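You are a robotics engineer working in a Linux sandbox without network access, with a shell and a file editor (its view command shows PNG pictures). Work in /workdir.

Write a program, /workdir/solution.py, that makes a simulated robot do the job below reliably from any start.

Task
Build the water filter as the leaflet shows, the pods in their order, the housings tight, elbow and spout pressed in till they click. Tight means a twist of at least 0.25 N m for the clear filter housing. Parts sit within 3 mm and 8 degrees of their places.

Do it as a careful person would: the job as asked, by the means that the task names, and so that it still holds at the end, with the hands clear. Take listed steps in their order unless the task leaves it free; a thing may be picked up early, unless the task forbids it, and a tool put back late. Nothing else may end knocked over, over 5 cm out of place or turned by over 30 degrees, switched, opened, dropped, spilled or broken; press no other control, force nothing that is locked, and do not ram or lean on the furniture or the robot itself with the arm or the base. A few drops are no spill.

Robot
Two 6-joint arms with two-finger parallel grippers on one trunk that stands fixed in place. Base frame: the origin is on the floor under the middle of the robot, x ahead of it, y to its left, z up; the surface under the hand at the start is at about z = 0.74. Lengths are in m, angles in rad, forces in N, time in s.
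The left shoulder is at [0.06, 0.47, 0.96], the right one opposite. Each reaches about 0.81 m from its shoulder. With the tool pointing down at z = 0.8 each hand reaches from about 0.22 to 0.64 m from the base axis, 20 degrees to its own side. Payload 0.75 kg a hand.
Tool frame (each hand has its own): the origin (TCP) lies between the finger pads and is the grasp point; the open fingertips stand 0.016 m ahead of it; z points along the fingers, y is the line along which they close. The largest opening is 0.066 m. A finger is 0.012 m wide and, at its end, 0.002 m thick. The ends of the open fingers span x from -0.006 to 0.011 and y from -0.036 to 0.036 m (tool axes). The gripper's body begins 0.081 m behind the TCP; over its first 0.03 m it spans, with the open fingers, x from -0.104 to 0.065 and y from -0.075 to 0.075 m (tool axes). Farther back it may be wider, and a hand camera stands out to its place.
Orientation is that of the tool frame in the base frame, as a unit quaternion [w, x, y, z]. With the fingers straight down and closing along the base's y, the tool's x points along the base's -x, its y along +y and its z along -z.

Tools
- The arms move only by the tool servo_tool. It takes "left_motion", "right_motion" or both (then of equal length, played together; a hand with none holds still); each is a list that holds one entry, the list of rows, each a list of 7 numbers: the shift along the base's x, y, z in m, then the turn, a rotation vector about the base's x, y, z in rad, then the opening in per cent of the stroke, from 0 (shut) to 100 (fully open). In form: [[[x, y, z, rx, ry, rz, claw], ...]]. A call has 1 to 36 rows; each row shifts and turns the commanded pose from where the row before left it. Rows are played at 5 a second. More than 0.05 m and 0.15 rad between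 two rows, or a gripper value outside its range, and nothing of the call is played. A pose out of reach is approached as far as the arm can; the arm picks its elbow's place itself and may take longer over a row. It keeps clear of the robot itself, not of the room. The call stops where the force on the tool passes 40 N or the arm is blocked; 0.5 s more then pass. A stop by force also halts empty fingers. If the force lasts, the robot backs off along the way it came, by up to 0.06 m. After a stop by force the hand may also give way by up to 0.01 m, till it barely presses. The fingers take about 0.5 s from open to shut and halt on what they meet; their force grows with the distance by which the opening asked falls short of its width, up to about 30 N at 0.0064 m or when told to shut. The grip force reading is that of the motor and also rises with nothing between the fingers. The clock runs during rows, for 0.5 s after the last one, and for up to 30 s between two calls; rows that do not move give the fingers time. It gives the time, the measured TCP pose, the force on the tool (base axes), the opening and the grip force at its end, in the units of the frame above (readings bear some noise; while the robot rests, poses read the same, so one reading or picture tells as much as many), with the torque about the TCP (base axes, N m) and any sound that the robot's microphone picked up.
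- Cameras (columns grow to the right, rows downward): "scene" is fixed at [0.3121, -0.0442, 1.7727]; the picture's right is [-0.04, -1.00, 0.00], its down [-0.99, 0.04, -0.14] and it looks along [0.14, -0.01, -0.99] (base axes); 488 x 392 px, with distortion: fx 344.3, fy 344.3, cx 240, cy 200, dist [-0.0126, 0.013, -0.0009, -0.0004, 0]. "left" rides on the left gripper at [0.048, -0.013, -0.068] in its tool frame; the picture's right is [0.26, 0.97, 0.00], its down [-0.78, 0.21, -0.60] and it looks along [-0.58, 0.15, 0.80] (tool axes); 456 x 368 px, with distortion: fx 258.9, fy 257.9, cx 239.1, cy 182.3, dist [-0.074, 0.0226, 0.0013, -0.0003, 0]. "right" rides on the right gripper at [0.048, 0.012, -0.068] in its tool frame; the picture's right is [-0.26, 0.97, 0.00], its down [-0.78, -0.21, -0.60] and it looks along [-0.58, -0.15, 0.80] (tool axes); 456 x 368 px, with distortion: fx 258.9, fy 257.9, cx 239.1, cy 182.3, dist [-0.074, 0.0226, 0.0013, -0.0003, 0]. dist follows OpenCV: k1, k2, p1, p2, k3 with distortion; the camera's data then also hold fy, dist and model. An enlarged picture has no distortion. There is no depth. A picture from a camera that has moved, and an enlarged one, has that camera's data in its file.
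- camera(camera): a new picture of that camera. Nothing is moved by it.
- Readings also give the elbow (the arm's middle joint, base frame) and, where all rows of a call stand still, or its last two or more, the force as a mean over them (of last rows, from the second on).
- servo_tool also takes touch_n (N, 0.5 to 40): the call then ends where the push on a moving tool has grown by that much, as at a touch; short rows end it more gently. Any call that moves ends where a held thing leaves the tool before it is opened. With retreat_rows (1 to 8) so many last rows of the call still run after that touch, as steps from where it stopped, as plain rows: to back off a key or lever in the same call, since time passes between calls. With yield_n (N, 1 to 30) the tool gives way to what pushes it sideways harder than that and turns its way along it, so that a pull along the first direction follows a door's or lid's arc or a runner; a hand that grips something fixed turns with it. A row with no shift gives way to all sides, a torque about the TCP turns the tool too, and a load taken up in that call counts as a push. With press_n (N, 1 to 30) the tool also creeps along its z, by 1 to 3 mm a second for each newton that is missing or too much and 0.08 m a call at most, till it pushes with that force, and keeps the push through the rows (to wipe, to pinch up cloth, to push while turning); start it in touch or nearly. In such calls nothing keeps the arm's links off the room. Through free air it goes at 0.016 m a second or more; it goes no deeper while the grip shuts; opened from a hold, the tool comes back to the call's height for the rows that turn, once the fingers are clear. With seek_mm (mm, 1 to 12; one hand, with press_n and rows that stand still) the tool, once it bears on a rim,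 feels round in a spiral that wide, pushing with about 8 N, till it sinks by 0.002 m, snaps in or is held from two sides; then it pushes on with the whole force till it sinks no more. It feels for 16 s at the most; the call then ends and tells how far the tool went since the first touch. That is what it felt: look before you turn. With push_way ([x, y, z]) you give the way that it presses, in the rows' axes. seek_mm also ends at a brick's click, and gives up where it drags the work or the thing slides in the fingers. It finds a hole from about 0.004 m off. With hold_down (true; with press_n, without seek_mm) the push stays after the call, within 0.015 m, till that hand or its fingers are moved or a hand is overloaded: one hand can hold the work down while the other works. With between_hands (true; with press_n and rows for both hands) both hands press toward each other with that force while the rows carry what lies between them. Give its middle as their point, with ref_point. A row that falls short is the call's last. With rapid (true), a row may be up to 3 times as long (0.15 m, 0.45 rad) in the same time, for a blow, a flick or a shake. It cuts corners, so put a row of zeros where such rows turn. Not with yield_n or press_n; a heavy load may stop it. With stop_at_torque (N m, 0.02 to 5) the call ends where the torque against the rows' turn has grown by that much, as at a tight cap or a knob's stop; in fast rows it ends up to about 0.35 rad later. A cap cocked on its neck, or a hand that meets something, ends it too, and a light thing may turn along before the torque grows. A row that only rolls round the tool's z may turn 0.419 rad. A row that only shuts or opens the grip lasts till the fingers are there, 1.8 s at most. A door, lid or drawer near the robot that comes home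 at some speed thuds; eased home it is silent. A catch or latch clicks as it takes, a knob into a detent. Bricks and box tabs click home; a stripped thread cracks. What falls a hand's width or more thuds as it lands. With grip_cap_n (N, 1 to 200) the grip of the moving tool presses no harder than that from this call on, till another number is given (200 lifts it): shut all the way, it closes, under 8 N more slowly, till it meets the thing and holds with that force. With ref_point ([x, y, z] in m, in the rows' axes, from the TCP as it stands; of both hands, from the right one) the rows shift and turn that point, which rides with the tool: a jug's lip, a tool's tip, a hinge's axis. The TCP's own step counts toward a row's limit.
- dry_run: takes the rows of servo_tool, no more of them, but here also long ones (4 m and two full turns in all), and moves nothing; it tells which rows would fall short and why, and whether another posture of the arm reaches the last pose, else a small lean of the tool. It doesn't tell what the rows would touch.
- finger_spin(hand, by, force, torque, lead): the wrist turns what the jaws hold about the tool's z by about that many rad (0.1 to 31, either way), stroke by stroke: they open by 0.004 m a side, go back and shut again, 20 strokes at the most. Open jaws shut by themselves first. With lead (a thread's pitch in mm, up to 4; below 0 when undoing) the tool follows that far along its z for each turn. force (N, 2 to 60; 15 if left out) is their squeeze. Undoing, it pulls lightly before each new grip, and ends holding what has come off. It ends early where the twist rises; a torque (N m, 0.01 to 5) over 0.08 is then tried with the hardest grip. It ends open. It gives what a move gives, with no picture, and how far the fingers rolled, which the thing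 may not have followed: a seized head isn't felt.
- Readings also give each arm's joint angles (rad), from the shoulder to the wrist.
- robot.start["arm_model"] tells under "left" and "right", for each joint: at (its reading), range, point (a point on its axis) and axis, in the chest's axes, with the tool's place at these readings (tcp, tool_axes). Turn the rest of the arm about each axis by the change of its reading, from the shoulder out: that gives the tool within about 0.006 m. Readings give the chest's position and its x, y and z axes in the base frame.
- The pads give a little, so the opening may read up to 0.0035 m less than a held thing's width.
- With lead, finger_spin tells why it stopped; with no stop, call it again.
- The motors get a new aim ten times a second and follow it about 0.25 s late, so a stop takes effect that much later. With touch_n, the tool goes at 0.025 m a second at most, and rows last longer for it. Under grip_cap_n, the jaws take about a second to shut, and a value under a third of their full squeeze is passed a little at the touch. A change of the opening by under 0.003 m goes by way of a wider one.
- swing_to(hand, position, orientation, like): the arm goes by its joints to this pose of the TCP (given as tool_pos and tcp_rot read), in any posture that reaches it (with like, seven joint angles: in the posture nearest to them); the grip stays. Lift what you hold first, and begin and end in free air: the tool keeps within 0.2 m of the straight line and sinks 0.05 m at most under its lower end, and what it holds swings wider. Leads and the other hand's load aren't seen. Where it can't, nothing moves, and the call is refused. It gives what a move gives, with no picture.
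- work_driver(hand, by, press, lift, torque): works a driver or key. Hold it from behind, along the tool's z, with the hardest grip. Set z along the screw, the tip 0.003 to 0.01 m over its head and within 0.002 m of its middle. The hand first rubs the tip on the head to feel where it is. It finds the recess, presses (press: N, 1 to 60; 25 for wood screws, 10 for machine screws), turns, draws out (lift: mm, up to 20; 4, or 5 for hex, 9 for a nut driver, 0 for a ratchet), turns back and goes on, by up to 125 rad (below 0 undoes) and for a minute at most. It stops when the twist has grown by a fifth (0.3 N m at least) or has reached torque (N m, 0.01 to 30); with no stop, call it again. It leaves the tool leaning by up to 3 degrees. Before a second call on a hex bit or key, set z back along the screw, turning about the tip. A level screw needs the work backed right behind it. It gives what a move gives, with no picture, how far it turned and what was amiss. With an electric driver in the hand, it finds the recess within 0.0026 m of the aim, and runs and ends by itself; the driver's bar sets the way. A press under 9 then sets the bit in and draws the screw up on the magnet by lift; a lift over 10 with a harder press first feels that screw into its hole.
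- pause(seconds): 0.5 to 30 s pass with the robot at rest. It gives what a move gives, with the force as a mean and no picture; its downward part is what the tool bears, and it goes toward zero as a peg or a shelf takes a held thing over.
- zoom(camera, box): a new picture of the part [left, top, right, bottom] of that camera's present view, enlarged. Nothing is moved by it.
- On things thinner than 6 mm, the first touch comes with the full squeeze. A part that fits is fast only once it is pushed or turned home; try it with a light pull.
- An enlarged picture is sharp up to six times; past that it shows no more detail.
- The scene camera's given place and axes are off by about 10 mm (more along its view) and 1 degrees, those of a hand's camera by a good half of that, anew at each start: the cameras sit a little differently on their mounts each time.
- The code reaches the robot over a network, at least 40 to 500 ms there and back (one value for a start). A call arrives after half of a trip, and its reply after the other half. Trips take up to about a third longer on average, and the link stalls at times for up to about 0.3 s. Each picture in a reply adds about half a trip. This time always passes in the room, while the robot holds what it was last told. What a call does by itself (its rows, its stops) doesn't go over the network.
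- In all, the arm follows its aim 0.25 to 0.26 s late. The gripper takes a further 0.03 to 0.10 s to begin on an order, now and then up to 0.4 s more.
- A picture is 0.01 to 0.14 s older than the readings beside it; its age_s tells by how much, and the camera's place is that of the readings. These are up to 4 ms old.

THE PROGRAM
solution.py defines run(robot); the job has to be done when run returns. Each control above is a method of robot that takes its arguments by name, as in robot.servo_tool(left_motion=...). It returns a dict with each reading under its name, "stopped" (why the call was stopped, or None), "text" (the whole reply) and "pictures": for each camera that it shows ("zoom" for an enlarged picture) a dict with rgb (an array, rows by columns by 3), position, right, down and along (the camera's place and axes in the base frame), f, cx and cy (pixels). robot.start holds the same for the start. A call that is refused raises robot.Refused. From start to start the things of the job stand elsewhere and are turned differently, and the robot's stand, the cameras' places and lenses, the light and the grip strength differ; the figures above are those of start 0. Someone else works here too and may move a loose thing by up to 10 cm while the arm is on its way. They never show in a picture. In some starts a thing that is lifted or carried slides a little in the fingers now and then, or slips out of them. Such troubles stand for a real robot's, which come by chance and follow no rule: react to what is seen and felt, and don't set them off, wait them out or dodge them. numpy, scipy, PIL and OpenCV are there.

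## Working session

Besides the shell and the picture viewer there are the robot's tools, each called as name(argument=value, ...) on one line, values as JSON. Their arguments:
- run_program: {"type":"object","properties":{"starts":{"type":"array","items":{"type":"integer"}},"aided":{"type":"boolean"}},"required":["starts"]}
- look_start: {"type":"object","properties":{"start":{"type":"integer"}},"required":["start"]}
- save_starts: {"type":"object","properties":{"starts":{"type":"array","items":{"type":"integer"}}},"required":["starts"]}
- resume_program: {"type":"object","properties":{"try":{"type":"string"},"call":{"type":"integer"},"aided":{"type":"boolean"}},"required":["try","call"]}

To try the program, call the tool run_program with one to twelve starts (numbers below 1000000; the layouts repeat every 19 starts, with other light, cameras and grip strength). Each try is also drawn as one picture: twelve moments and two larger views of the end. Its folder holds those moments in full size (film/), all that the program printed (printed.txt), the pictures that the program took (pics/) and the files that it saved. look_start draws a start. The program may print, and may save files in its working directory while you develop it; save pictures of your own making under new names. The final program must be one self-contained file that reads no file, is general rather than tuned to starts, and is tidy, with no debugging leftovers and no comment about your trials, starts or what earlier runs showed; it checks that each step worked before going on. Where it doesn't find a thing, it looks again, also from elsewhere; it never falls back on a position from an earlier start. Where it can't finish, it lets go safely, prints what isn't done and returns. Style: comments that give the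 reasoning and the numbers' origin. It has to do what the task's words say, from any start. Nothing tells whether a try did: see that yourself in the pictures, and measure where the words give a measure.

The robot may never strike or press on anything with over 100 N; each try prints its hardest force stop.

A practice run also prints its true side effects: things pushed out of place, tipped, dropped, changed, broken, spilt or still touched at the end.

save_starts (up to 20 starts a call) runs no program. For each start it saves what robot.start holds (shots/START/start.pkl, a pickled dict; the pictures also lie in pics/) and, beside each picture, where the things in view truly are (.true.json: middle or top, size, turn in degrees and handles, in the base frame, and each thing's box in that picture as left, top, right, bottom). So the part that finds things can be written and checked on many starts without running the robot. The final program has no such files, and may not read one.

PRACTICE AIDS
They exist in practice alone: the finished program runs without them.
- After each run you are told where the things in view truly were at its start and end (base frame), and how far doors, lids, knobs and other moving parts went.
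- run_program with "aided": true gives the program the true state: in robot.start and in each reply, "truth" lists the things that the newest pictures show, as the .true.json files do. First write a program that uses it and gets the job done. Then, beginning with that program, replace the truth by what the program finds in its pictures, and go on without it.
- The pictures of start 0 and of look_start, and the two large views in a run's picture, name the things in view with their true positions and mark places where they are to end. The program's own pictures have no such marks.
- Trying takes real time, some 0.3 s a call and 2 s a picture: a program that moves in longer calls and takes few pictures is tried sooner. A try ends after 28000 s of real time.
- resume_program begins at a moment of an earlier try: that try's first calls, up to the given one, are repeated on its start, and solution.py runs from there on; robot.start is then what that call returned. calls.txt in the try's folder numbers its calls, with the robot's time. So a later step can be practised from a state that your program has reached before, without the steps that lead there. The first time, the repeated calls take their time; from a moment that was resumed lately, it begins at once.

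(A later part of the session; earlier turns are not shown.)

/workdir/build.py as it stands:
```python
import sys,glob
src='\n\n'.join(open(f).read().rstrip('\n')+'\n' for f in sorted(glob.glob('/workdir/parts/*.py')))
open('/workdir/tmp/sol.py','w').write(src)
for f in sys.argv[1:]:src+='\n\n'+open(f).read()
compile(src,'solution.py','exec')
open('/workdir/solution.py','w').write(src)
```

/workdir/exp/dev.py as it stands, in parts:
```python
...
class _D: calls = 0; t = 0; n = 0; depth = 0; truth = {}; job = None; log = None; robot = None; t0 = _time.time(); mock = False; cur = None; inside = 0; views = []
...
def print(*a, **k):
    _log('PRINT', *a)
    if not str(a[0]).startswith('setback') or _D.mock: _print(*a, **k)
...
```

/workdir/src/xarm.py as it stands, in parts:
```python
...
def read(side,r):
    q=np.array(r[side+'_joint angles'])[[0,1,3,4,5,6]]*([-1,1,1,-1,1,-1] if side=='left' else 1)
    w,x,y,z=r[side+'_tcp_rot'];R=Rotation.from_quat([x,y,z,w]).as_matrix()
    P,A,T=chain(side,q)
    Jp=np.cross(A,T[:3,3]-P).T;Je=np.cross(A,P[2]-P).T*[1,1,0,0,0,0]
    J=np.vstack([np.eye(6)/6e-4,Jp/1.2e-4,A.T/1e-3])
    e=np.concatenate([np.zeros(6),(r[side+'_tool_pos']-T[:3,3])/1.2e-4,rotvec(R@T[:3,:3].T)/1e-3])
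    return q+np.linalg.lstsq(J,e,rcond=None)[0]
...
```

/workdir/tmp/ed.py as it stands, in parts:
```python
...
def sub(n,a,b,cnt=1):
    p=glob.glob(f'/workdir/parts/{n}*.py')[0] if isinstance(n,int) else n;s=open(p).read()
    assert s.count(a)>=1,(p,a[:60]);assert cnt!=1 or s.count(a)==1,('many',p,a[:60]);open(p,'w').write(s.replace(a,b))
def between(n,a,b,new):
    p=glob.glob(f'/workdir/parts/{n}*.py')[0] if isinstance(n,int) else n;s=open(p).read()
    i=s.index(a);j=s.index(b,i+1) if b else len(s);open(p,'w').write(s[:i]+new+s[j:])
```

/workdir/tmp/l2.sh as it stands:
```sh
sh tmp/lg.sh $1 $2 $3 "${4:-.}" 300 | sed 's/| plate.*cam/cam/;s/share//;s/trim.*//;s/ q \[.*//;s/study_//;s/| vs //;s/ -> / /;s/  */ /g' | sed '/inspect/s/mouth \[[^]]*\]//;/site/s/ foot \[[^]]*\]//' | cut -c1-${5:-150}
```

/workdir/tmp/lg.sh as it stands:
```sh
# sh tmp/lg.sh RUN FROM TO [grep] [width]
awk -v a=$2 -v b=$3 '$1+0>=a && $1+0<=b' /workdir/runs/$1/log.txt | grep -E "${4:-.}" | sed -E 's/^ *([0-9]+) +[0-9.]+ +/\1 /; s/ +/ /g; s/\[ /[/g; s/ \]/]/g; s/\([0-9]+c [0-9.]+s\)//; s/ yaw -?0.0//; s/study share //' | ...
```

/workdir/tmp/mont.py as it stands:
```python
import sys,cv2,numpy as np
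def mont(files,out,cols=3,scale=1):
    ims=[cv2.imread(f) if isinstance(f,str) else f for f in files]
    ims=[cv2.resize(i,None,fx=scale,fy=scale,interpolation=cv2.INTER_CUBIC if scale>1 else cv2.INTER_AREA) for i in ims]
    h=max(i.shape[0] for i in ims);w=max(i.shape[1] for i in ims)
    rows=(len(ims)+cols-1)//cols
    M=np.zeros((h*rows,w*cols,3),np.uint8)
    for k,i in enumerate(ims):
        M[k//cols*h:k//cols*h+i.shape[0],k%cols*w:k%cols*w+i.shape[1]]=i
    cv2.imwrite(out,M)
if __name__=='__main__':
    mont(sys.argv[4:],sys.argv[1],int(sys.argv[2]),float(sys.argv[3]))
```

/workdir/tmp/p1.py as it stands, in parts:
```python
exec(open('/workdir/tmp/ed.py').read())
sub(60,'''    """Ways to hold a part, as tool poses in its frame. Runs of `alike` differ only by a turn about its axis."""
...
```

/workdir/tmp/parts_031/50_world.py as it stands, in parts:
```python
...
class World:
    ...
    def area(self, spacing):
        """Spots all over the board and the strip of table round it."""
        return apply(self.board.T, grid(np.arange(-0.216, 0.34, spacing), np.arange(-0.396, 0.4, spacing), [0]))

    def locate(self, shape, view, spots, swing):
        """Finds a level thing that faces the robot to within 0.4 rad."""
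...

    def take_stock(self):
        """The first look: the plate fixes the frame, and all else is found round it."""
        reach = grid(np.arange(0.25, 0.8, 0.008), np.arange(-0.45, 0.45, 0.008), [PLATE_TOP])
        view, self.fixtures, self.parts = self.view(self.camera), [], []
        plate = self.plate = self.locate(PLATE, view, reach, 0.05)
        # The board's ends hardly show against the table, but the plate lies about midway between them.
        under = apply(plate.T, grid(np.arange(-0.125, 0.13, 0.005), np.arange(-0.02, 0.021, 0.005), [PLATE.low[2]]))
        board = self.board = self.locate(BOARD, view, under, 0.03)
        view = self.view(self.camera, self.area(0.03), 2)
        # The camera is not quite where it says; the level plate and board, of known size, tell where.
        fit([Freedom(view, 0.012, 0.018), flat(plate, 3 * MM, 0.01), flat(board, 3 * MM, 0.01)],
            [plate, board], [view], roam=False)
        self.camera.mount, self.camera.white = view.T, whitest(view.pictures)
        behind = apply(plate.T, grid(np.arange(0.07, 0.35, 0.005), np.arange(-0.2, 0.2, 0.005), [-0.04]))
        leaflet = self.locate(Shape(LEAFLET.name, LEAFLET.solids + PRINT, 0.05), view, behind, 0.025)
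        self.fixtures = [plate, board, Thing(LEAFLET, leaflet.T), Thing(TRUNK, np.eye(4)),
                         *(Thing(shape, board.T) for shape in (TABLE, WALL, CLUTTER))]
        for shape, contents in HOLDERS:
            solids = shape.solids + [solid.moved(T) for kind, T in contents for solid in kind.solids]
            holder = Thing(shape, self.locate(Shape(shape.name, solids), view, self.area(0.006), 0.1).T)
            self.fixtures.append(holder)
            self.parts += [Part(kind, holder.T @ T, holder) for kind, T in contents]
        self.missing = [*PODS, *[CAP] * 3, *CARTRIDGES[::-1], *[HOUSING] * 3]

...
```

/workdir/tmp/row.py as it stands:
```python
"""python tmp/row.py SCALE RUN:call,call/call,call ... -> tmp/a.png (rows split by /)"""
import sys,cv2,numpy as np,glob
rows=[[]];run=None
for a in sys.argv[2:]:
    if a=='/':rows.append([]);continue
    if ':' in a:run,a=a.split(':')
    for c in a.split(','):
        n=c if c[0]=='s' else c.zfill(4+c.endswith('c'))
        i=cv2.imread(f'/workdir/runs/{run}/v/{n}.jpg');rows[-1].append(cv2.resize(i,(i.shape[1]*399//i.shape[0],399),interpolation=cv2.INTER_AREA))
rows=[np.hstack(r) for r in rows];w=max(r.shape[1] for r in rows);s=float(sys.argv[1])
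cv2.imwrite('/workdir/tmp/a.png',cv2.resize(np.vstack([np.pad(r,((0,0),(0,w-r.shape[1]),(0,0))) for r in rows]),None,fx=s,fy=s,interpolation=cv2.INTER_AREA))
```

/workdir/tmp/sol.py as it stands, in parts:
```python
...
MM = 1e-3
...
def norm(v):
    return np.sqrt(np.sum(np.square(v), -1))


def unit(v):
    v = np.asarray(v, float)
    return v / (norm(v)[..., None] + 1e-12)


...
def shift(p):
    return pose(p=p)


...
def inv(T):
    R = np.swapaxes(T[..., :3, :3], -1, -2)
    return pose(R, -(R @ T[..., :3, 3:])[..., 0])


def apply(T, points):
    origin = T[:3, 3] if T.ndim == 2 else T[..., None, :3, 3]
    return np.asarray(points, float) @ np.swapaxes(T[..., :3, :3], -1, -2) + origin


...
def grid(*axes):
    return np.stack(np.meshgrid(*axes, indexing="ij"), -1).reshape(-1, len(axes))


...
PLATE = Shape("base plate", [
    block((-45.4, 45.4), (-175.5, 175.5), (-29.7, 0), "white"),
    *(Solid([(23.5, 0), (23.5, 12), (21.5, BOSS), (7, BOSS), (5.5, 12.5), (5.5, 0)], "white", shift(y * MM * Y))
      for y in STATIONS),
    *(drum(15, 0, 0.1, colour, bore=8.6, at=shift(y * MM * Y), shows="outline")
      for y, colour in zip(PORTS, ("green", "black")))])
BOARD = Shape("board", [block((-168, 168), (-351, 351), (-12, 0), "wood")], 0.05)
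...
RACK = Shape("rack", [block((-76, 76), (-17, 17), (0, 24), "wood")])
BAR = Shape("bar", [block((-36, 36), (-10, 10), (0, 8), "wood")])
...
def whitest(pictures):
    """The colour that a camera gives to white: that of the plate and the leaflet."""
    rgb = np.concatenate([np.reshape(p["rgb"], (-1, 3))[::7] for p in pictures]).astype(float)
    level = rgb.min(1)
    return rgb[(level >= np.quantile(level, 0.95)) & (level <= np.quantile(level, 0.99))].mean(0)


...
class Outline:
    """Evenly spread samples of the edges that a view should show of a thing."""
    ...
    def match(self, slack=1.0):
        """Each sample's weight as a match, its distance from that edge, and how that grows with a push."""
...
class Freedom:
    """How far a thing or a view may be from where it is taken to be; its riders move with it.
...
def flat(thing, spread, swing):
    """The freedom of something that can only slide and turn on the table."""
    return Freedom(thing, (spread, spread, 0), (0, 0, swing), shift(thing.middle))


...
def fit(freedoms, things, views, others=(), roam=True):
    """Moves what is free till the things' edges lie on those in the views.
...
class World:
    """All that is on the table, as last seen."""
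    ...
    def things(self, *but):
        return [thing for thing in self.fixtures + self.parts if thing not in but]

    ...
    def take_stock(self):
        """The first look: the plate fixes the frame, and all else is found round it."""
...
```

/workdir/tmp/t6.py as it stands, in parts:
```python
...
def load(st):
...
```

View /workdir/tmp/a.png

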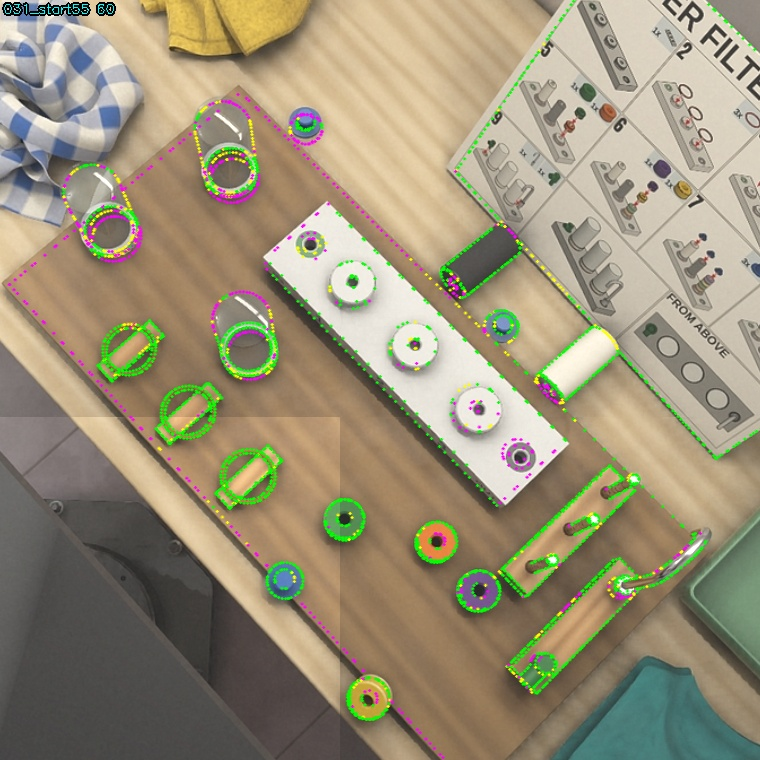

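```bash
cd /workdir && cat > tmp/stock2.py <<'EOF'
"""scale check of take_stock: python tmp/stock2.py RUN..."""
exec(open('/workdir/tmp/dl.py').read())
import json
def pic(f):
    p=json.load(open(f[:-4]+'.json'));p['rgb']=cv2.imread(f)[...,::-1].copy();return p
for run in sys.argv[1:]:
    run=os.path.basename(run)
    it=iter([f for f in sorted(glob.glob(f'runs/{run}/pics/0[0-9][0-9]_*.png')) if '000_' not in f])
    class R:
        start={'pictures':{c:pic(f'runs/{run}/pics/000_{c}.png') for c in('scene','left','right')}}
        def camera(s,camera):return {'pictures':{camera:pic(next(it))}}
        def zoom(s,**k):return {'pictures':{'zoom':pic(next(it))}}
    W=World(R(),[]);T0=W.camera.mount
    try:W.take_stock()
    except Setback as e:print(run,e);continue
    v=_D.scene;v.T=W.camera.mount
    sh=[Outline(t,v,W.things(),300).match()[0].mean() for t in (W.plate,W.board)]
    P=inv(W.plate.T);bars=sorted([(P@t.T)[:2,3] for t in W.fixtures if t.shape is BAR],key=lambda p:-p[1]);racks=[(P@t.T)[:2,3] for t in W.fixtures if t.shape is RACK]
    print(run[9:],'%.2f %.2f'%tuple(sh),'scale %.1f%%'%(100*(norm(bars[0]-racks[0])/.4759-1)),'dz %.0f'%((v.T-T0)[2,3]*1e3),((bars[0]-[-.208,.2])*1e3),((racks[0]-[-.015,-.235])*1e3),(P@W.board.T)[:2,3]*1e3,flush=True)
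EOF
python build.py; ls -d runs/029* runs/030* runs/031* | xargs -P2 -n15 python tmp/stock2.py | sort | sed 's/  */ /g'
```

```text
30 0.67 0.55 scale 0.6% dz -4 [-0.9 1.6] [-0.4 -1.4] [-90.1 0.4]
31 0.67 0.70 scale 0.8% dz 6 [-1. 1.7] [ 0.4 -1.9] [-90.3 0.6]
32 0.65 0.71 scale 0.6% dz -13 [-1.4 1. ] [ 0.8 -1.1] [-91. 1.7]
33 0.69 0.75 scale 0.7% dz -7 [-1.2 1.2] [ 0.4 -1.6] [-90.2 0.8]
34 0.73 0.68 scale 0.6% dz 3 [-0.8 1.1] [-0.5 -1.8] [-89.7 0.6]
35 0.70 0.77 scale 0.4% dz 9 [-0.5 1. ] [-0.2 -1.1] [-90.1 -0.4]
36 0.71 0.74 scale 0.5% dz -1 [-1.2 0.6] [ 0.1 -1.3] [-90.3 0.7]
37 0.68 0.66 scale 0.6% dz 14 [-1.6 0.7] [ 0.7 -1.6] [-89.7 1.6]
38 0.67 0.58 scale 0.1% dz 15 [-0.9 -0.3] [ 0.7 -0.3] [-90.4 -0.6]
39 0.67 0.70 scale 0.5% dz 4 [-0.1 1.4] [ 0.2 -1.4] [-90.6 -0.8]
40 0.69 0.74 scale 0.5% dz 2 [0.4 1.4] [-0.5 -1.4] [-90.3 -1.1]
41 0.70 0.63 scale 0.3% dz -1 [-1.8 0.2] [ 0.3 -0.6] [-90.8 1.6]
42 0.71 0.75 scale 0.4% dz 10 [-0.8 0.6] [ 0.1 -1.1] [-90.5 -0.2]
43 0.66 0.75 scale 0.3% dz 23 [-0.4 0.7] [-0.2 -1. ] [-90.1 -0.6]
44 0.70 0.74 scale 0.2% dz 9 [-0.8 -0.1] [-0.7 -1.2] [-89.7 -0.4]
45 0.67 0.69 scale 0.6% dz 9 [-1.3 1.2] [ 0.6 -1.3] [-90.6 0.6]
46 0.67 0.66 scale 0.5% dz 8 [-0. 1.4] [-0.2 -1.5] [-90.6 -0.2]
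47 0.69 0.46 scale 0.6% dz -6 [-1.9 0.4] [-0.1 -1.9] [-89.6 0.4]
48 0.71 0.68 scale 0.6% dz -4 [-0.7 1.4] [ 0.1 -1.6] [-90.6 -0.4]
49 0.66 0.69 scale 0.5% dz -4 [-1.8 -0. ] [ 0. -1.6] [-90.1 -0.3]
50 0.68 0.68 scale 0.7% dz 10 [-0.6 1.7] [ 0.6 -1.5] [-90.3 -1.4]
51 0.69 0.65 scale 0.7% dz 1 [-1.1 1.7] [ 0. -1.6] [-89.6 0.2]
52 0.74 0.59 scale 0.9% dz 12 [-1.2 1.9] [ 0.6 -1.8] [-90.4 -1.8]
54 0.68 0.49 scale 0.7% dz 5 [-1.1 1.6] [ 0.6 -1.5] [-90.5 0.2]
55 0.57 0.42 scale 2.6% dz -7 [-5.9 4.2] [-0.6 -7. ] [-95. 10.2]
56 0.70 0.69 scale 0.5% dz 3 [-0.9 0.3] [ 0.5 -1.6] [-90.7 0.1]
57 0.69 0.83 scale 0.7% dz -2 [-1. 1.4] [ 0. -1.5] [-90.7 0.3]
58 0.69 0.61 scale 0.7% dz 15 [-0.9 2. ] [ 0.2 -1.4] [-90.5 1.6]
60 0.69 0.68 scale 0.6% dz 5 [-0.9 0.8] [ 0.2 -2. ] [-90.1 0.5]
70 0.70 0.50 scale 0.7% dz 29 [-0.2 2.4] [ 0.4 -1. ] [-90.7 -0.1]
```

```bash
cd /workdir && cat > tmp/e.py <<'EOF'
exec(open('/workdir/tmp/ed.py').read())
between(50,'''        plate = self.plate = self.locate(PLATE, view, reach, 0.05)
''','''        behind = apply(plate.T''','''        plate = self.plate = self.locate(PLATE, view, reach, 0.05)
        self.range_camera(view, [plate], 0.045)
        # The board's ends hardly show against the table, but the plate lies about midway between them.
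        under = apply(plate.T, grid(np.arange(-0.125, 0.13, 0.005), np.arange(-0.02, 0.021, 0.005), [PLATE.low[2]]))
        board = self.board = self.locate(BOARD, view, under, 0.03)
        view = self.view(self.camera, self.area(0.03), 2)
        self.range_camera(view, [plate, board], 0.024)
        self.camera.white = whitest(view.pictures)
''')
sub(50,'''    def take_stock(self):
''','''    def range_camera(self, view, things, doubt):
        """The scene camera is not quite where it says; level things of known size tell where.

        A fit from the wrong distance sticks to one end of a thing, so several distances are tried.
        """
        poses, outcomes = [mover.T for mover in (view, *things)], []
        for step in np.outer(np.linspace(-doubt, doubt, 7), unit(view.T[:3, 3] - self.plate.T[:3, 3])):
            for mover, T in zip((view, *things), (shift(step) @ poses[0], *poses[1:])):
                mover.T = T
            for _ in range(2):
                freedoms = [Freedom(view, 0.012, 0.013), *(flat(thing, 3 * MM, 0.01) for thing in things)]
                shares = fit(freedoms, things, [view], roam=False)
            outcomes.append((sum(shares), [mover.T for mover in (view, *things)]))
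        for mover, T in zip((view, *things), max(outcomes, key=lambda outcome: outcome[0])[1]):
            mover.T = T
        self.camera.mount = view.T

    def take_stock(self):
''')
EOF
grep -q range_camera parts/50_world.py || python tmp/e.py; python build.py; time (ls -d runs/029* runs/030* runs/031* | xargs -P2 -n15 python tmp/stock2.py | sort | sed 's/  */ /g')
```

```text
30 0.67 0.56 scale 0.6% dz -4 [-0.8 1.8] [-0.2 -1.2] [-90.1 0.4]
31 0.67 0.72 scale 0.8% dz 6 [-1.2 1.7] [-0.1 -1.9] [-90.3 0.3]
32 0.66 0.73 scale 0.5% dz -14 [-0.8 1. ] [ 0.4 -1. ] [-90.8 0.9]
33 0.70 0.75 scale 0.7% dz -6 [-1.1 1.4] [ 0.7 -1.7] [-90.2 0.8]
34 0.73 0.70 scale 0.6% dz 4 [-1.2 0.8] [-0.5 -1.8] [-89.7 0.8]
35 0.70 0.77 scale 0.4% dz 10 [-0.6 1.1] [-0.2 -1. ] [-90.3 -0.2]
36 0.71 0.74 scale 0.4% dz 0 [-1.3 0.5] [ 0.1 -1.2] [-90.3 0.9]
37 0.69 0.68 scale 0.7% dz 15 [-1.2 1.5] [ 0. -1.4] [-89.9 1.8]
38 0.70 0.77 scale 0.6% dz 20 [-1.4 0.4] [ 0.3 -1.8] [-90.2 0.2]
39 0.67 0.70 scale 0.6% dz 5 [-0.3 1.4] [ 0.2 -1.6] [-90.8 -0.6]
40 0.70 0.78 scale 0.4% dz 3 [-0.1 1.1] [-0.1 -1.3] [-90.4 -0.8]
41 0.70 0.65 scale 0.4% dz -1 [-1.5 0.3] [ 0.2 -0.8] [-90.9 1.3]
42 0.71 0.75 scale 0.4% dz 11 [-1. 0.5] [ 0.1 -1.3] [-90.6 -0.2]
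43 0.67 0.77 scale 0.4% dz 25 [-0.7 0.9] [-0.2 -1.1] [-90.4 0.2]
44 0.71 0.76 scale 0.3% dz 11 [-0.9 0.4] [-0.4 -1.2] [-89.9 -0.5]
45 0.68 0.69 scale 0.7% dz 11 [-1.3 1.3] [ 0.7 -1.6] [-90.7 0.1]
46 0.67 0.68 scale 0.5% dz 10 [-0.8 1.1] [ 0.2 -1.2] [-90.8 0.2]
47 0.70 0.49 scale 0.6% dz -7 [-0.9 0.7] [ 0. -1.8] [-90.2 0.1]
48 0.73 0.69 scale 0.6% dz -3 [-0.9 1.1] [ 0.1 -1.7] [-90.6 -0.3]
49 0.66 0.69 scale 0.5% dz -2 [-1.7 0.1] [ 0.2 -1.5] [-90.2 -0.4]
50 0.68 0.72 scale 0.9% dz 11 [-0.8 2.2] [ 0.3 -1.9] [-90.1 -0.3]
51 0.70 0.66 scale 0.8% dz 1 [-1.4 1.6] [ 0.3 -1.5] [-89.6 0. ]
52 0.74 0.59 scale 0.9% dz 13 [-1.3 2.2] [ 0.6 -1.8] [-90.4 -1.5]
54 0.68 0.51 scale 0.8% dz 5 [-1. 1.8] [ 0.4 -1.6] [-90.5 -0.2]
55 0.71 0.68 scale 0.7% dz -21 [-1.6 1.2] [ 0.3 -1.3] [-90.3 1.7]
56 0.70 0.69 scale 0.5% dz 4 [-1. 0.4] [ 0.5 -1.4] [-90.8 0.4]
57 0.70 0.84 scale 0.7% dz -3 [-1. 1.2] [ 0.3 -1.7] [-90.6 0.3]
58 0.69 0.60 scale 0.8% dz 16 [-1. 1.6] [ 0.6 -1.7] [-90.5 0.5]
60 0.69 0.68 scale 0.6% dz 3 [-0.9 0.8] [ 0.1 -1.8] [-90.1 0.1]
70 0.71 0.52 scale 0.8% dz 31 [-1. 2.4] [ 0.8 -1.1] [-90.3 -0.1]
real	2m30.571s
user	3m31.929s
sys	0m8.191s
```

```bash
cd /workdir; sh tmp/l2.sh 031_start52 520 620 "plan|study|PRINT|sees|set_down|search|entered|grip|hook|inspect|STOP|advance|travel" 230; ls runs/031_start52/v | grep jpg | tail -32 | tr '\n' ' '
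```

```text
521 advance off [-0.9 1.8 0.9] 0.2deg F [1.7 0.7 3.1] 
523 grip w 56.8 
525 travel off [0.3 -1.4 4.] 0.8deg
528 inspect True [0.7] | purple pod d[0.7 0.6 -3.6] r0.2 tilt 0.6  foot [1.5 1.6 -0.2] 
533 plan left c3.4 [cap@[325. 233. 758.] t34 c2.5 hd92 tl22 q[-0.8 0.5 1.9 0.3 1. 2.7]] [cap@[592. 39. 884.] t0 c0.9 hd-40 tl40 q[-0.7 0.8 1.1 -0. 0.6 0.1]] True 
536 inspect True [0.54] | tube d[0.6 0.6 0.1] r0.7 tilt 1.1  foot [0.1 0.1 -93.9] 
537 travel off [-0.4 0.7 -1.9] 0.5deg
540 sees True [0.75] | cap d[2.4 1.3 -1.1] r1.1 tilt 34.9 
542 sees True [0.73] | cap d[2.4 1. -1.2] r1.3 tilt 35.0 
543 advance off [-0.4 -0.4 0.1] 0.2deg F [1. -0.8 3.] 
544 grip w 28.1 
545 grip w 38.2 
545 PRINT setback: the fingers did not get the cap
546 grip w 56.2 
548 travel off [-2.2 -1.5 4.4] 1.2deg
552 plan left c3.8 [cap@[320. 235. 757.] t35 c2.8 hd-122 tl8 q[-0.6 0.4 2.2 -0.2 0.6 2.7]] [cap@[592. 39. 884.] t0 c0.9 hd-40 tl40 q[-0.7 0.8 1.1 -0. 0.6 0.1]] True 
555 inspect True [0.6] | tube d[0.6 0.4 0.2] r0.6 tilt 1.0  foot [0.1 0.1 -93.8] 
556 travel off [-0.2 0.9 -1.5] 0.2deg
559 sees True [0.68] | cap d[2.4 1.2 -1.3] r6.2 tilt 28.8 
561 sees True [0.69] | cap d[2. 1.2 -1.1] r6.9 tilt 28.1 
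562 advance off [-0.2 -0.2 -0.7] 0.5deg F [0.5 1. 2.5] 
563 grip w 34.3 
564 grip w 38.3 
564 PRINT setback: the fingers did not get the cap
565 grip w 56.3 
567 travel off [-2.8 -1.3 2.2] 1.2deg
571 plan left c5.1 [cap@[315. 235. 756.] t28 c4.3 hd80 tl28 q[-0.9 0.6 1.9 0.4 1. 2.8]] [cap@[592. 39. 884.] t0 c0.8 hd-40 tl35 q[-0.7 0.8 0.9 -0. 0.8 0.1]] True 
574 inspect True [0.58] | tube d[0.8 0.8 0.] r0.9 tilt 1.3  foot [0.2 0.2 -94.] 
575 travel off [-0.6 -0.6 -1.6] 0.3deg
578 sees True [0.73] | cap d[1.6 0.4 -1.3] r4.6 tilt 23.5 
580 sees True [0.73] | cap d[1.5 0.6 -1.3] r5.3 tilt 22.8 
581 advance off [0.5 -0.3 0.6] 0.5deg F [-0.4 -1.3 2.1] 
582 grip w 34.1 
583 grip w 38.2 
583 PRINT setback: the fingers did not get the cap
584 grip w 55.7 
587 travel off [-2.1 -0.6 3.5] 0.5deg
591 plan left c4.3 [cap@[314. 235. 754.] t23 c3.5 hd-103 tl23 q[-0.5 0.4 2.3 -0.8 0.5 2.8]] [cap@[592. 39. 884.] t0 c0.8 hd-40 tl35 q[-0.7 0.8 0.9 -0. 0.8 0.1]] True 
594 inspect True [0.6] | tube d[0.7 0.5 0.] r0.8 tilt 1.1  foot [0.2 0.1 -94.] 
595 travel off [-0.2 0.8 -0.8] 0.2deg
599 sees True [0.77] | cap d[2.7 0.2 -0.8] r2.0 tilt 20.8 
601 sees True [0.78] | cap d[2.8 0.1 -0.7] r2.1 tilt 20.7 
603 advance off [2.9 -0.7 -0.1] 0.3deg F [-3. 3.3 2.8] 
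604 grip w 19.0 
606 load True [0.59] | cap d[-0.5 -4.6 -5.6] r24.6 tilt 9.8 
606 PRINT setback: the cap cannot be put there as it is held
606 PRINT not done: cap at station 1, cap at station 2, cap at station 3, housing at station 2, housing at station 1, housing at station 3, elbow, spout
608 load True [0.59] | cap d[-0. 0. 0.1] r0.4 tilt 9.9 
609 travel off [1.4 1.3 3.5] 0.9deg
609 set_down L 
610 load True [0.62] | cap d[-0.1 0.3 0.1] r0.3 tilt 0.6 
613 grip w 37.7 
615 travel off [0.6 0.1 5.5] 1.2deg
0542.jpg 0555.jpg 0559.jpg 0561.jpg 0574.jpg 0578.jpg 0580.jpg 0594.jpg 0599.jpg 0601.jpg 0606.jpg 0608.jpg 0610.jpg s0060.jpg s0065.jpg s0070.jpg s0106.jpg s0138.jpg s0173.jpg s0206.jpg s0248.jpg s0281.jpg s0312.jpg s0348.jpg s0386.jpg s0422.jpg s0460.jpg s0497.jpg s0533.jpg s0552.jpg s0571.jpg s0591.jpg 
```

```bash
cd /workdir && python tmp/row.py 0.8 031_start52:0542,0561,0580 / 031_start52:0601,0606,0610
```

```text
(no output)
```

View /workdir/tmp/a.png

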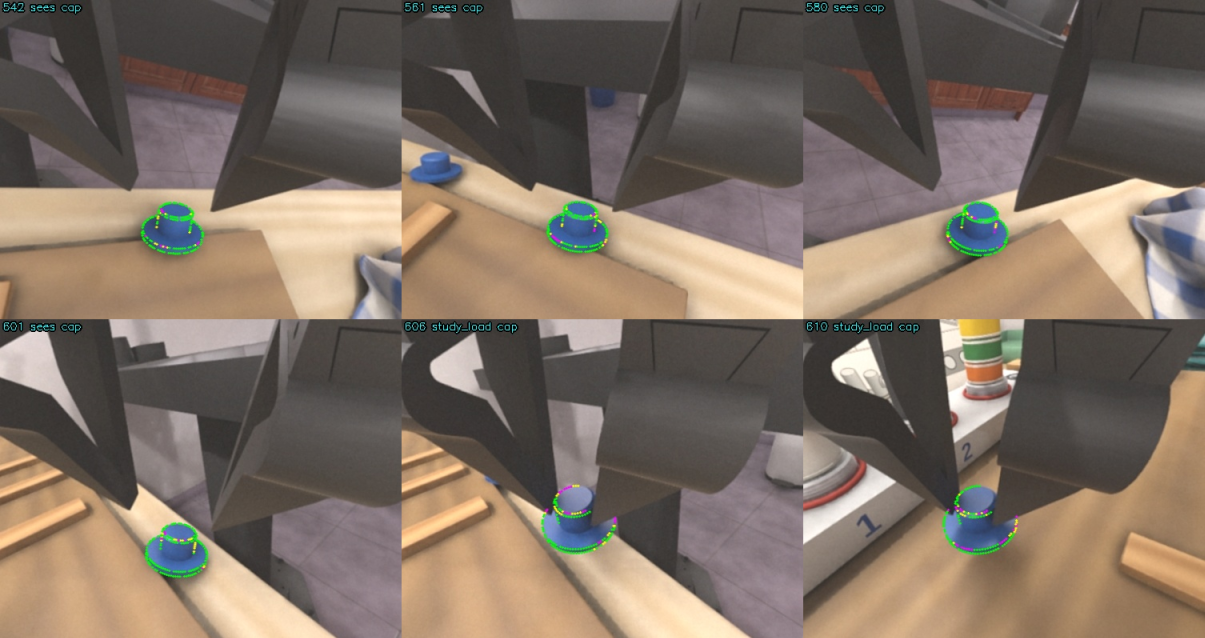

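```bash
cd /workdir; sh tmp/l2.sh 031_start54 600 790 "plan|PRINT|search|inspect.*cap|look|fill|survey" 200; echo; sh tmp/l2.sh 031_start54 985 1100 "plan|study|PRINT|sees|set_down|search|entered|grip|STOP|advance" 250
```

```text
611 search []
611 survey missing ['cap'] weak [] 
611 plan right c2.3 [purple pod@[267. 4. 757.] t24 c1.7 hd159 tl18 q[1. 0.9 1.2 0.4 1.1 -2.2]] [purple pod@[542. -124. 866.] t0 c0.6 hd10 tl40 q[0.7 0.6 1.5 -0.6 0.6 1.]] True 
645 CHECKPOINT fill cap at station 1 real 2718s cpu 396s mem 401MB
645 fill cap at station 1
648 inspect False [0.] | cap d[-0. 0. -0.] r0.0 tilt 0.2  foot [-0. 0. -0.] 
660 search []
660 survey missing ['cap'] weak [] 
660 plan left c2.8 [cap@[262. 98. 748.] t0 c2.1 hd180 tl25 q[-0.9 0.7 1.5 -0.4 1.2 2.4]] [cap@[541. 57. 884.] t0 c0.7 hd-40 tl25 q[-0.7 0.8 1. -0. 1. -0.]] True 
688 inspect True [0.78] | cap d[0.3 0.4 0.] r0.5 tilt 0.3  foot [1. 0.6 0.2] 
689 CHECKPOINT fill cap at station 2 real 2904s cpu 422s mem 401MB
689 fill cap at station 2
692 inspect False [0.] | cap d[0. 0. 0.] r0.0 tilt 0.1  foot [0. 0. 0.] 
704 search []
704 survey missing ['cap'] weak [] 
704 plan right c2.9 [cap@[273. -150. 755.] t29 c1.7 hd-177 tl16 q[0.9 0.6 1.8 0.3 1. -2.4]] [cap@[541. -33. 884.] t0 c1.2 hd60 tl45 q[0.6 0.7 1.3 0.6 0.5 -0.8]] True 
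732 inspect True [0.76] | cap d[0.4 0.3 -0.2] r0.8 tilt 0.5  foot [-0.7 0.3 0.1] 
733 CHECKPOINT fill cap at station 3 real 3068s cpu 445s mem 401MB
733 fill cap at station 3
736 inspect False [0.] | cap d[-0. -0. -0.] r0.0 tilt 0.1  foot [-0. -0. -0.] 
748 search []
748 survey missing ['cap'] weak [] 
748 look_round 
774 search ['cap@[418. 150. 760.] t0']
774 survey missing [] weak [] 
774 plan right c3.2 [cap@[418. 150. 760.] t0 c1.8 hd61 tl45 q[1. 1.1 0.8 0.1 0.4 -0.1]] [cap@[542. -123. 884.] t0 c1.4 hd10 tl45 q[0.7 0.5 1.5 -0.8 0.5 1.2]] True 

991 plan left c12.3 [housing@[582. 190. 809.] t0 c0.0 hd-30 tl30 q[-0.5 0.7 1.4 -0.1 0.5 0.1]] [housing@[410. -92. 809.] t0 c6.0 hd-60 tl30 q[-1. 0.9 0.9 -0. 0.8 0.]] False 
995 sees True [0.7] | housing d[-0.5 -0.2 1.] r0.0 tilt 0.0 
996 advance off [-0.1 -0.6 -0.2] 0.2deg F [-6.6 4.4 1.4] 
997 grip w 54.6 
999 load True [0.73] | housing d[0.5 -1.4 0.5] r0.5 tilt 0.2 
1000 STOP servo_tool stopped in row 10 (left hand): the held thing left the tool; the commanded pose is now the measured one | time_s: 1974.8 left_tool_pos: [0.5817, 0.1696, 1.0106] left_tcp_rot: [0.245, 0.254, 0.933, -0.077] left_ft_force: [10.7, -5
1000 PRINT setback: the left arm stopped: stopped in row 10 (left hand): the held thing left the tool; the commanded pose is now the measured one
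1017 search ['housing@[676. 257. 769.] t91']
1017 plan left c25.6 [housing@[676. 257. 769.] t91 c2.2 hd-31 tl25 q[-0.2 1. 0.9 -0.2 0.8 1.5]] [housing@[390. -112. 781.] t91 c10.0 hd-61 tl23 q[-1.1 1.1 0.8 -0. 0.9 -1.1]] False 
1021 sees True [0.56] | housing d[-0.5 -0.6 1.4] r0.3 tilt 90.6 
1022 advance off [-0.4 -0.8 -0.1] 0.3deg F [-11.2 3.5 2.8] 
1023 grip w 54.6 
1025 load True [0.58] | housing d[-1. -0.1 0.3] r0.1 tilt 90.5 
1026 set_down L 
1027 load True [0.73] | housing d[-0.1 0. -0.2] r0.3 tilt 90.0 
1030 grip w 66.0 
1044 search ['housing@[392. -108. 781.] t91']
1048 plan right c5.4 [housing@[392. -108. 781.] t91 c1.0 hd-1 tl41 q[1.1 0.6 1.9 -1.1 0.7 2.]] [housing@[542. -124. 848.] t0 c4.4 hd70 tl50 q[0.4 0.6 1.5 1.2 0.6 1.5]] True 
1053 sees True [0.7] | housing d[-2.8 0.6 0.8] r0.2 tilt 90.5 
1056 sees True [0.69] | housing d[-2.8 0.3 0.6] r0.1 tilt 90.5 
1057 advance off [-1.2 -0.2 0.1] 0.4deg F [-2.7 -3.5 2.7] 
1058 grip w 54.3 
1060 load True [0.71] | housing d[1.4 1.1 -0.7] r0.2 tilt 90.6 
1061 STOP servo_tool stopped in row 9 (right hand): the held thing left the tool; the commanded pose is now the measured one | time_s: 2077.4 left_tool_pos: [0.3333, 0.4327, 1.0004] left_tcp_rot: [0.304, 0.489, 0.795, -0.192] left_ft_force: [1.1, 0.1
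1061 PRINT setback: the right arm stopped: stopped in row 9 (right hand): the held thing left the tool; the commanded pose is now the measured one
1078 search ['housing@[331. -96. 781.] t91']
1078 plan right c6.1 [housing@[331. -96. 781.] t91 c1.0 hd3 tl31 q[1.2 0.5 1.9 -0.8 0.7 1.8]] [housing@[542. -124. 848.] t0 c5.1 hd0 tl60 q[0.8 0.6 1.6 -1.4 0.7 -1.1]] True 
1082 sees True [0.71] | housing d[-2.4 0.2 1.7] r0.1 tilt 90.6 
1084 sees True [0.72] | housing d[-2.4 -0.2 1.7] r0.1 tilt 90.6 
1085 advance off [-0.5 -0.7 -0.1] 0.5deg F [-2.3 -4.5 3.1] 
1086 grip w 54.3 
1088 load True [0.72] | housing d[1.2 0.1 -0.8] r0.6 tilt 90.9 
1092 site [0.46 0.74] | housing d[0.2 0.1 -0.3] r0.2 tilt 0.2 cam [-3.2 0.2 1.6] mouth [0.2 -2.2 102.9] 
1096 site [0.47 0.73] | housing d[-0. 0. -0.1] r0.1 tilt 0.3 cam [-2.6 -1.3 1.5] mouth [-0.3 0.3 103.2] 
1099 site [0.39 0.63] | housing d[-0.2 -0.1 0.1] r0.1 tilt 0.5 cam [-1.5 -2.3 1.6] mouth [0.2 -0.6 6.4] 
1100 advance off [-0.3 0.3 0.7] 0.3deg F [0.9 1. 2.4] 
```

```bash
cd /workdir && sh tmp/l2.sh 031_start70 875 1010 "plan|study|PRINT|sees|set_down|search|entered|grip|STOP|advance|inspect" 190 | grep -v "^9[2-5].*grip"; sh tmp/l2.sh 031_start58 655 690 "study|entered|advance" 150; python tmp/row.py 0.75 031_start70:0896 / 031_start58:0670
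```

```text
875 plan right c5.3 [housing@[395. 22. 781.] t91 c3.9 hd86 tl41 q[0.7 0.8 1.4 1. 0.5 1.5]] [housing@[510. -127. 848.] t0 c1.4 hd81 tl50 q[0.4 0.7 1.4 1.1 0.8 -1.7]] True 
879 sees True [0.83] | housing d[-1.7 0.1 2.2] r0.4 tilt 90.5 
881 sees True [0.83] | housing d[-1.3 -0.3 2.5] r0.2 tilt 90.7 
882 advance off [0.7 0.9 1.6] 0.2deg F [-4.2 -4.1 2.9] 
883 grip w 55.2 
885 load True [0.78] | housing d[0.3 -1.1 -1.6] r0.9 tilt 90.0 
889 site [0.33 0.69] | housing d[-0.1 -0.1 0.2] r0.2 tilt 0.8 cam [-2.7 -0.8 -4.2] mouth [-3.5 -0.6 103.6] 
893 site [0.35 0.71] | housing d[0. 0. 0.] r0.1 tilt 0.2 cam [-2.9 -0.9 -4.4] mouth [0.2 -0.4 103.3] 
896 site FAILED [0.23 0.67] | housing d[-0.2 0.2 0.] r0.4 tilt 0.5 cam [-3. 1.4 -2.4] mouth [-0.1 0.4 7.] 
896 PRINT setback: the base plate is not where it was
898 load True [0.8] | housing d[-0.1 -0.5 -0.1] r0.6 tilt 0.3 
899 set_down R 
900 load True [0.84] | housing d[-0.2 -0.3 -0.3] r0.1 tilt 0.3 
904 grip w 66.0 
909 inspect False [0.3] | housing d[1.8 -2. -8.6] r5.2 tilt 5.2  foot [1.1 -1.9 -8.6] 
921 search ['housing@[399. 128. 809.] t0']
921 plan right c1.5 [housing@[399. 128. 809.] t0 c0.5 hd57 tl45 q[1. 1. 0.9 -0. 0.5 0.]] [housing@[510. -127. 848.] t0 c1.0 hd11 tl45 q[0.7 0.6 1.5 -0.9 0.5 1.2]] True 
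925 sees True [0.73] | housing d[-1.9 -1.9 0.4] r0.4 tilt 0.4 
928 sees True [0.73] | housing d[-2.1 -2.1 0.5] r0.4 tilt 0.4 
929 advance off [-0.8 -0.9 -0.9] 0.2deg F [-5.5 -9.6 1.8] 
932 load True [0.85] | housing d[-0.5 -0.5 0.2] r0.3 tilt 0.7 
935 site [0.41 0.74] | housing d[-0.2 0.1 -0.1] r0.1 tilt 0.2 cam [-3.2 -0.1 -3.] mouth [-2.1 0.6 101.6] 
938 site [0.43 0.73] | housing d[-0. -0. 0.] r0.0 tilt 0.3 cam [-3.5 -0.4 -3.9] mouth [-1. -1. 99.5] 
942 site [0.4 0.67] | housing d[0.2 0. -0.2] r0.1 tilt 0.3 cam [-3.7 -1.5 -4.6] mouth [0.5 1.9 8.3] 
945 site [0.4 0.66] | housing d[-0. -0.1 -0.] r0.1 tilt 0.3 cam [-3.8 -1. -4.5] mouth [0.4 -1.7 6.3] 
948 site [0.4 0.67] | housing d[-0. 0. 0.] r0.0 tilt 0.1 cam [-3.7 -1.3 -4.7] mouth [-0.2 0.4 7.] 
950 advance off [-0.9 1.3 1.9] 0.3deg F [-4.8 -3.2 7.4] 
952 site FAILED [0.13 0.69] | housing d[0.2 -0.1 0.2] r0.1 tilt 0.3 cam [-4.9 -1.3 -4.2] mouth [-0.4 1.4 -2.1] 
952 PRINT setback: the base plate is not where it was
954 load True [0.8] | housing d[2. 0.4 -0.3] r1.4 tilt 1.3 
955 set_down R 
956 load True [0.84] | housing d[-0.1 -0.3 -0.] r0.2 tilt 0.5 
960 grip w 66.0 
965 inspect False [0.32] | housing d[4.4 -2.1 -7.1] r5.7 tilt 5.6  foot [4.1 -2.7 -7.1] 
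977 search ['housing@[399. 124. 809.] t0']
977 plan right c1.4 [housing@[399. 124. 809.] t0 c0.8 hd57 tl40 q[1. 1. 0.8 0. 0.6 0.]] [housing@[510. -127. 848.] t0 c0.6 hd61 tl40 q[0.5 0.6 1.5 0.7 0.6 -1.1]] True 
981 sees True [0.71] | housing d[-1.9 -1.9 0.6] r0.3 tilt 0.3 
984 sees True [0.72] | housing d[-1.6 -1.8 0.5] r0.3 tilt 0.3 
985 advance off [-1.5 -0.2 0.4] 0.3deg F [-5.8 -10.2 1.4] 
986 grip w 54.8 
988 load True [0.81] | housing d[-1.4 1.2 0.6] r0.5 tilt 0.2 
991 site [0.42 0.73] | housing d[-0.1 -0. -0.1] r0.1 tilt 0.7 cam [-3.7 -1. -4.2] mouth [-1.8 -1.1 101.8] 
995 site [0.42 0.71] | housing d[0.1 0.1 -0.1] r0.2 tilt 0.3 cam [-3.8 0.1 -4.2] mouth [1.6 -1.1 104.1] 
998 site [0.39 0.73] | housing d[-0. 0. -0.1] r0.0 tilt 0.2 cam [-4. -0.6 -4.] mouth [-1.5 0.7 103.] 
1002 site [0.36 0.68] | housing d[0. -0.1 0.2] r0.2 tilt 0.5 cam [-3. -3.1 -4.4] mouth [-1.5 0. 6.4] 
1007 site [0.34 0.7] | housing d[0.1 0.1 -0.] r0.0 tilt 0.2 cam [-3.1 -2.6 -4.4] mouth [-0.8 0.7 6.5] 
1008 advance off [-0.4 0.3 1.] 0.6deg F [-3.9 -1.7 5.7] 
1010 site [0.34 0.69] | housing d[0.1 0.4 0.1] r0.5 tilt 0.3 cam [-3.3 -2.4 -4.1] mouth [-0.8 0.3 -3.1] 
1010 entered True 
656 site [0.56 0.76] | housing d[-0.1 0.3 -0.2] r0.1 tilt 0.9 cam [-3. 0.5 -2.4] mouth [-0.5 -0.7 103.6] 
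659 site [0.54 0.77] | housing d[-0. 0. 0.1] r0.0 tilt 0.3 cam [-3.1 0.3 -1.7] mouth [-1.4 0.1 104.] 
663 site [0.42 0.74] | housing d[-0. -0. 0.] r0.0 tilt 0.6 cam [-2.8 -0.1 -1.] mouth [0.4 1.1 6.4] 
667 site [0.42 0.72] | housing d[0. -0. 0.] r0.0 tilt 0.4 cam [-1.7 0.8 -0.9] mouth [1. 0.5 8.7] 
668 advance off [0.3 0.1 1.2] 0.1deg F [0.2 -0.3 2.] 
670 site [0.46 0.72] | housing d[-0.8 0.9 0.] r0.9 tilt 0.9 cam [-1.7 1.6 -2.] mouth [-0.4 0.5 -1.9] 
670 entered False 
674 site [0.49 0.76] | housing d[2.7 -1.4 -0.3] r2.3 tilt 2.0 cam [-2.5 0.8 -2.1] mouth [3.5 -2.4 107.7] 
677 site [0.49 0.79] | housing d[-0.3 0.1 -0.] r0.1 tilt 0.6 cam [-3.1 0.5 -2.4] mouth [0.1 0.1 101.3] 
681 site [0.47 0.72] | housing d[0.1 -0.1 -0.] r0.0 tilt 0.6 cam [-3.3 -1.1 -0.7] mouth [-1.1 0.7 5.7] 
684 site [0.46 0.75] | housing d[-0.1 0. -0.] r0.1 tilt 0.6 cam [-2.2 1. -2.1] mouth [-0. -0.8 7.6] 
685 advance off [0.8 -0.1 1.2] 0.3deg F [0.6 -2.2 6.1] 
687 site [0.46 0.74] | housing d[-0.4 0.3 -0.5] r0.4 tilt 0.4 cam [-1.9 1. -2.3] mouth [-0.3 -0.1 -3.2] 
687 entered True 
```

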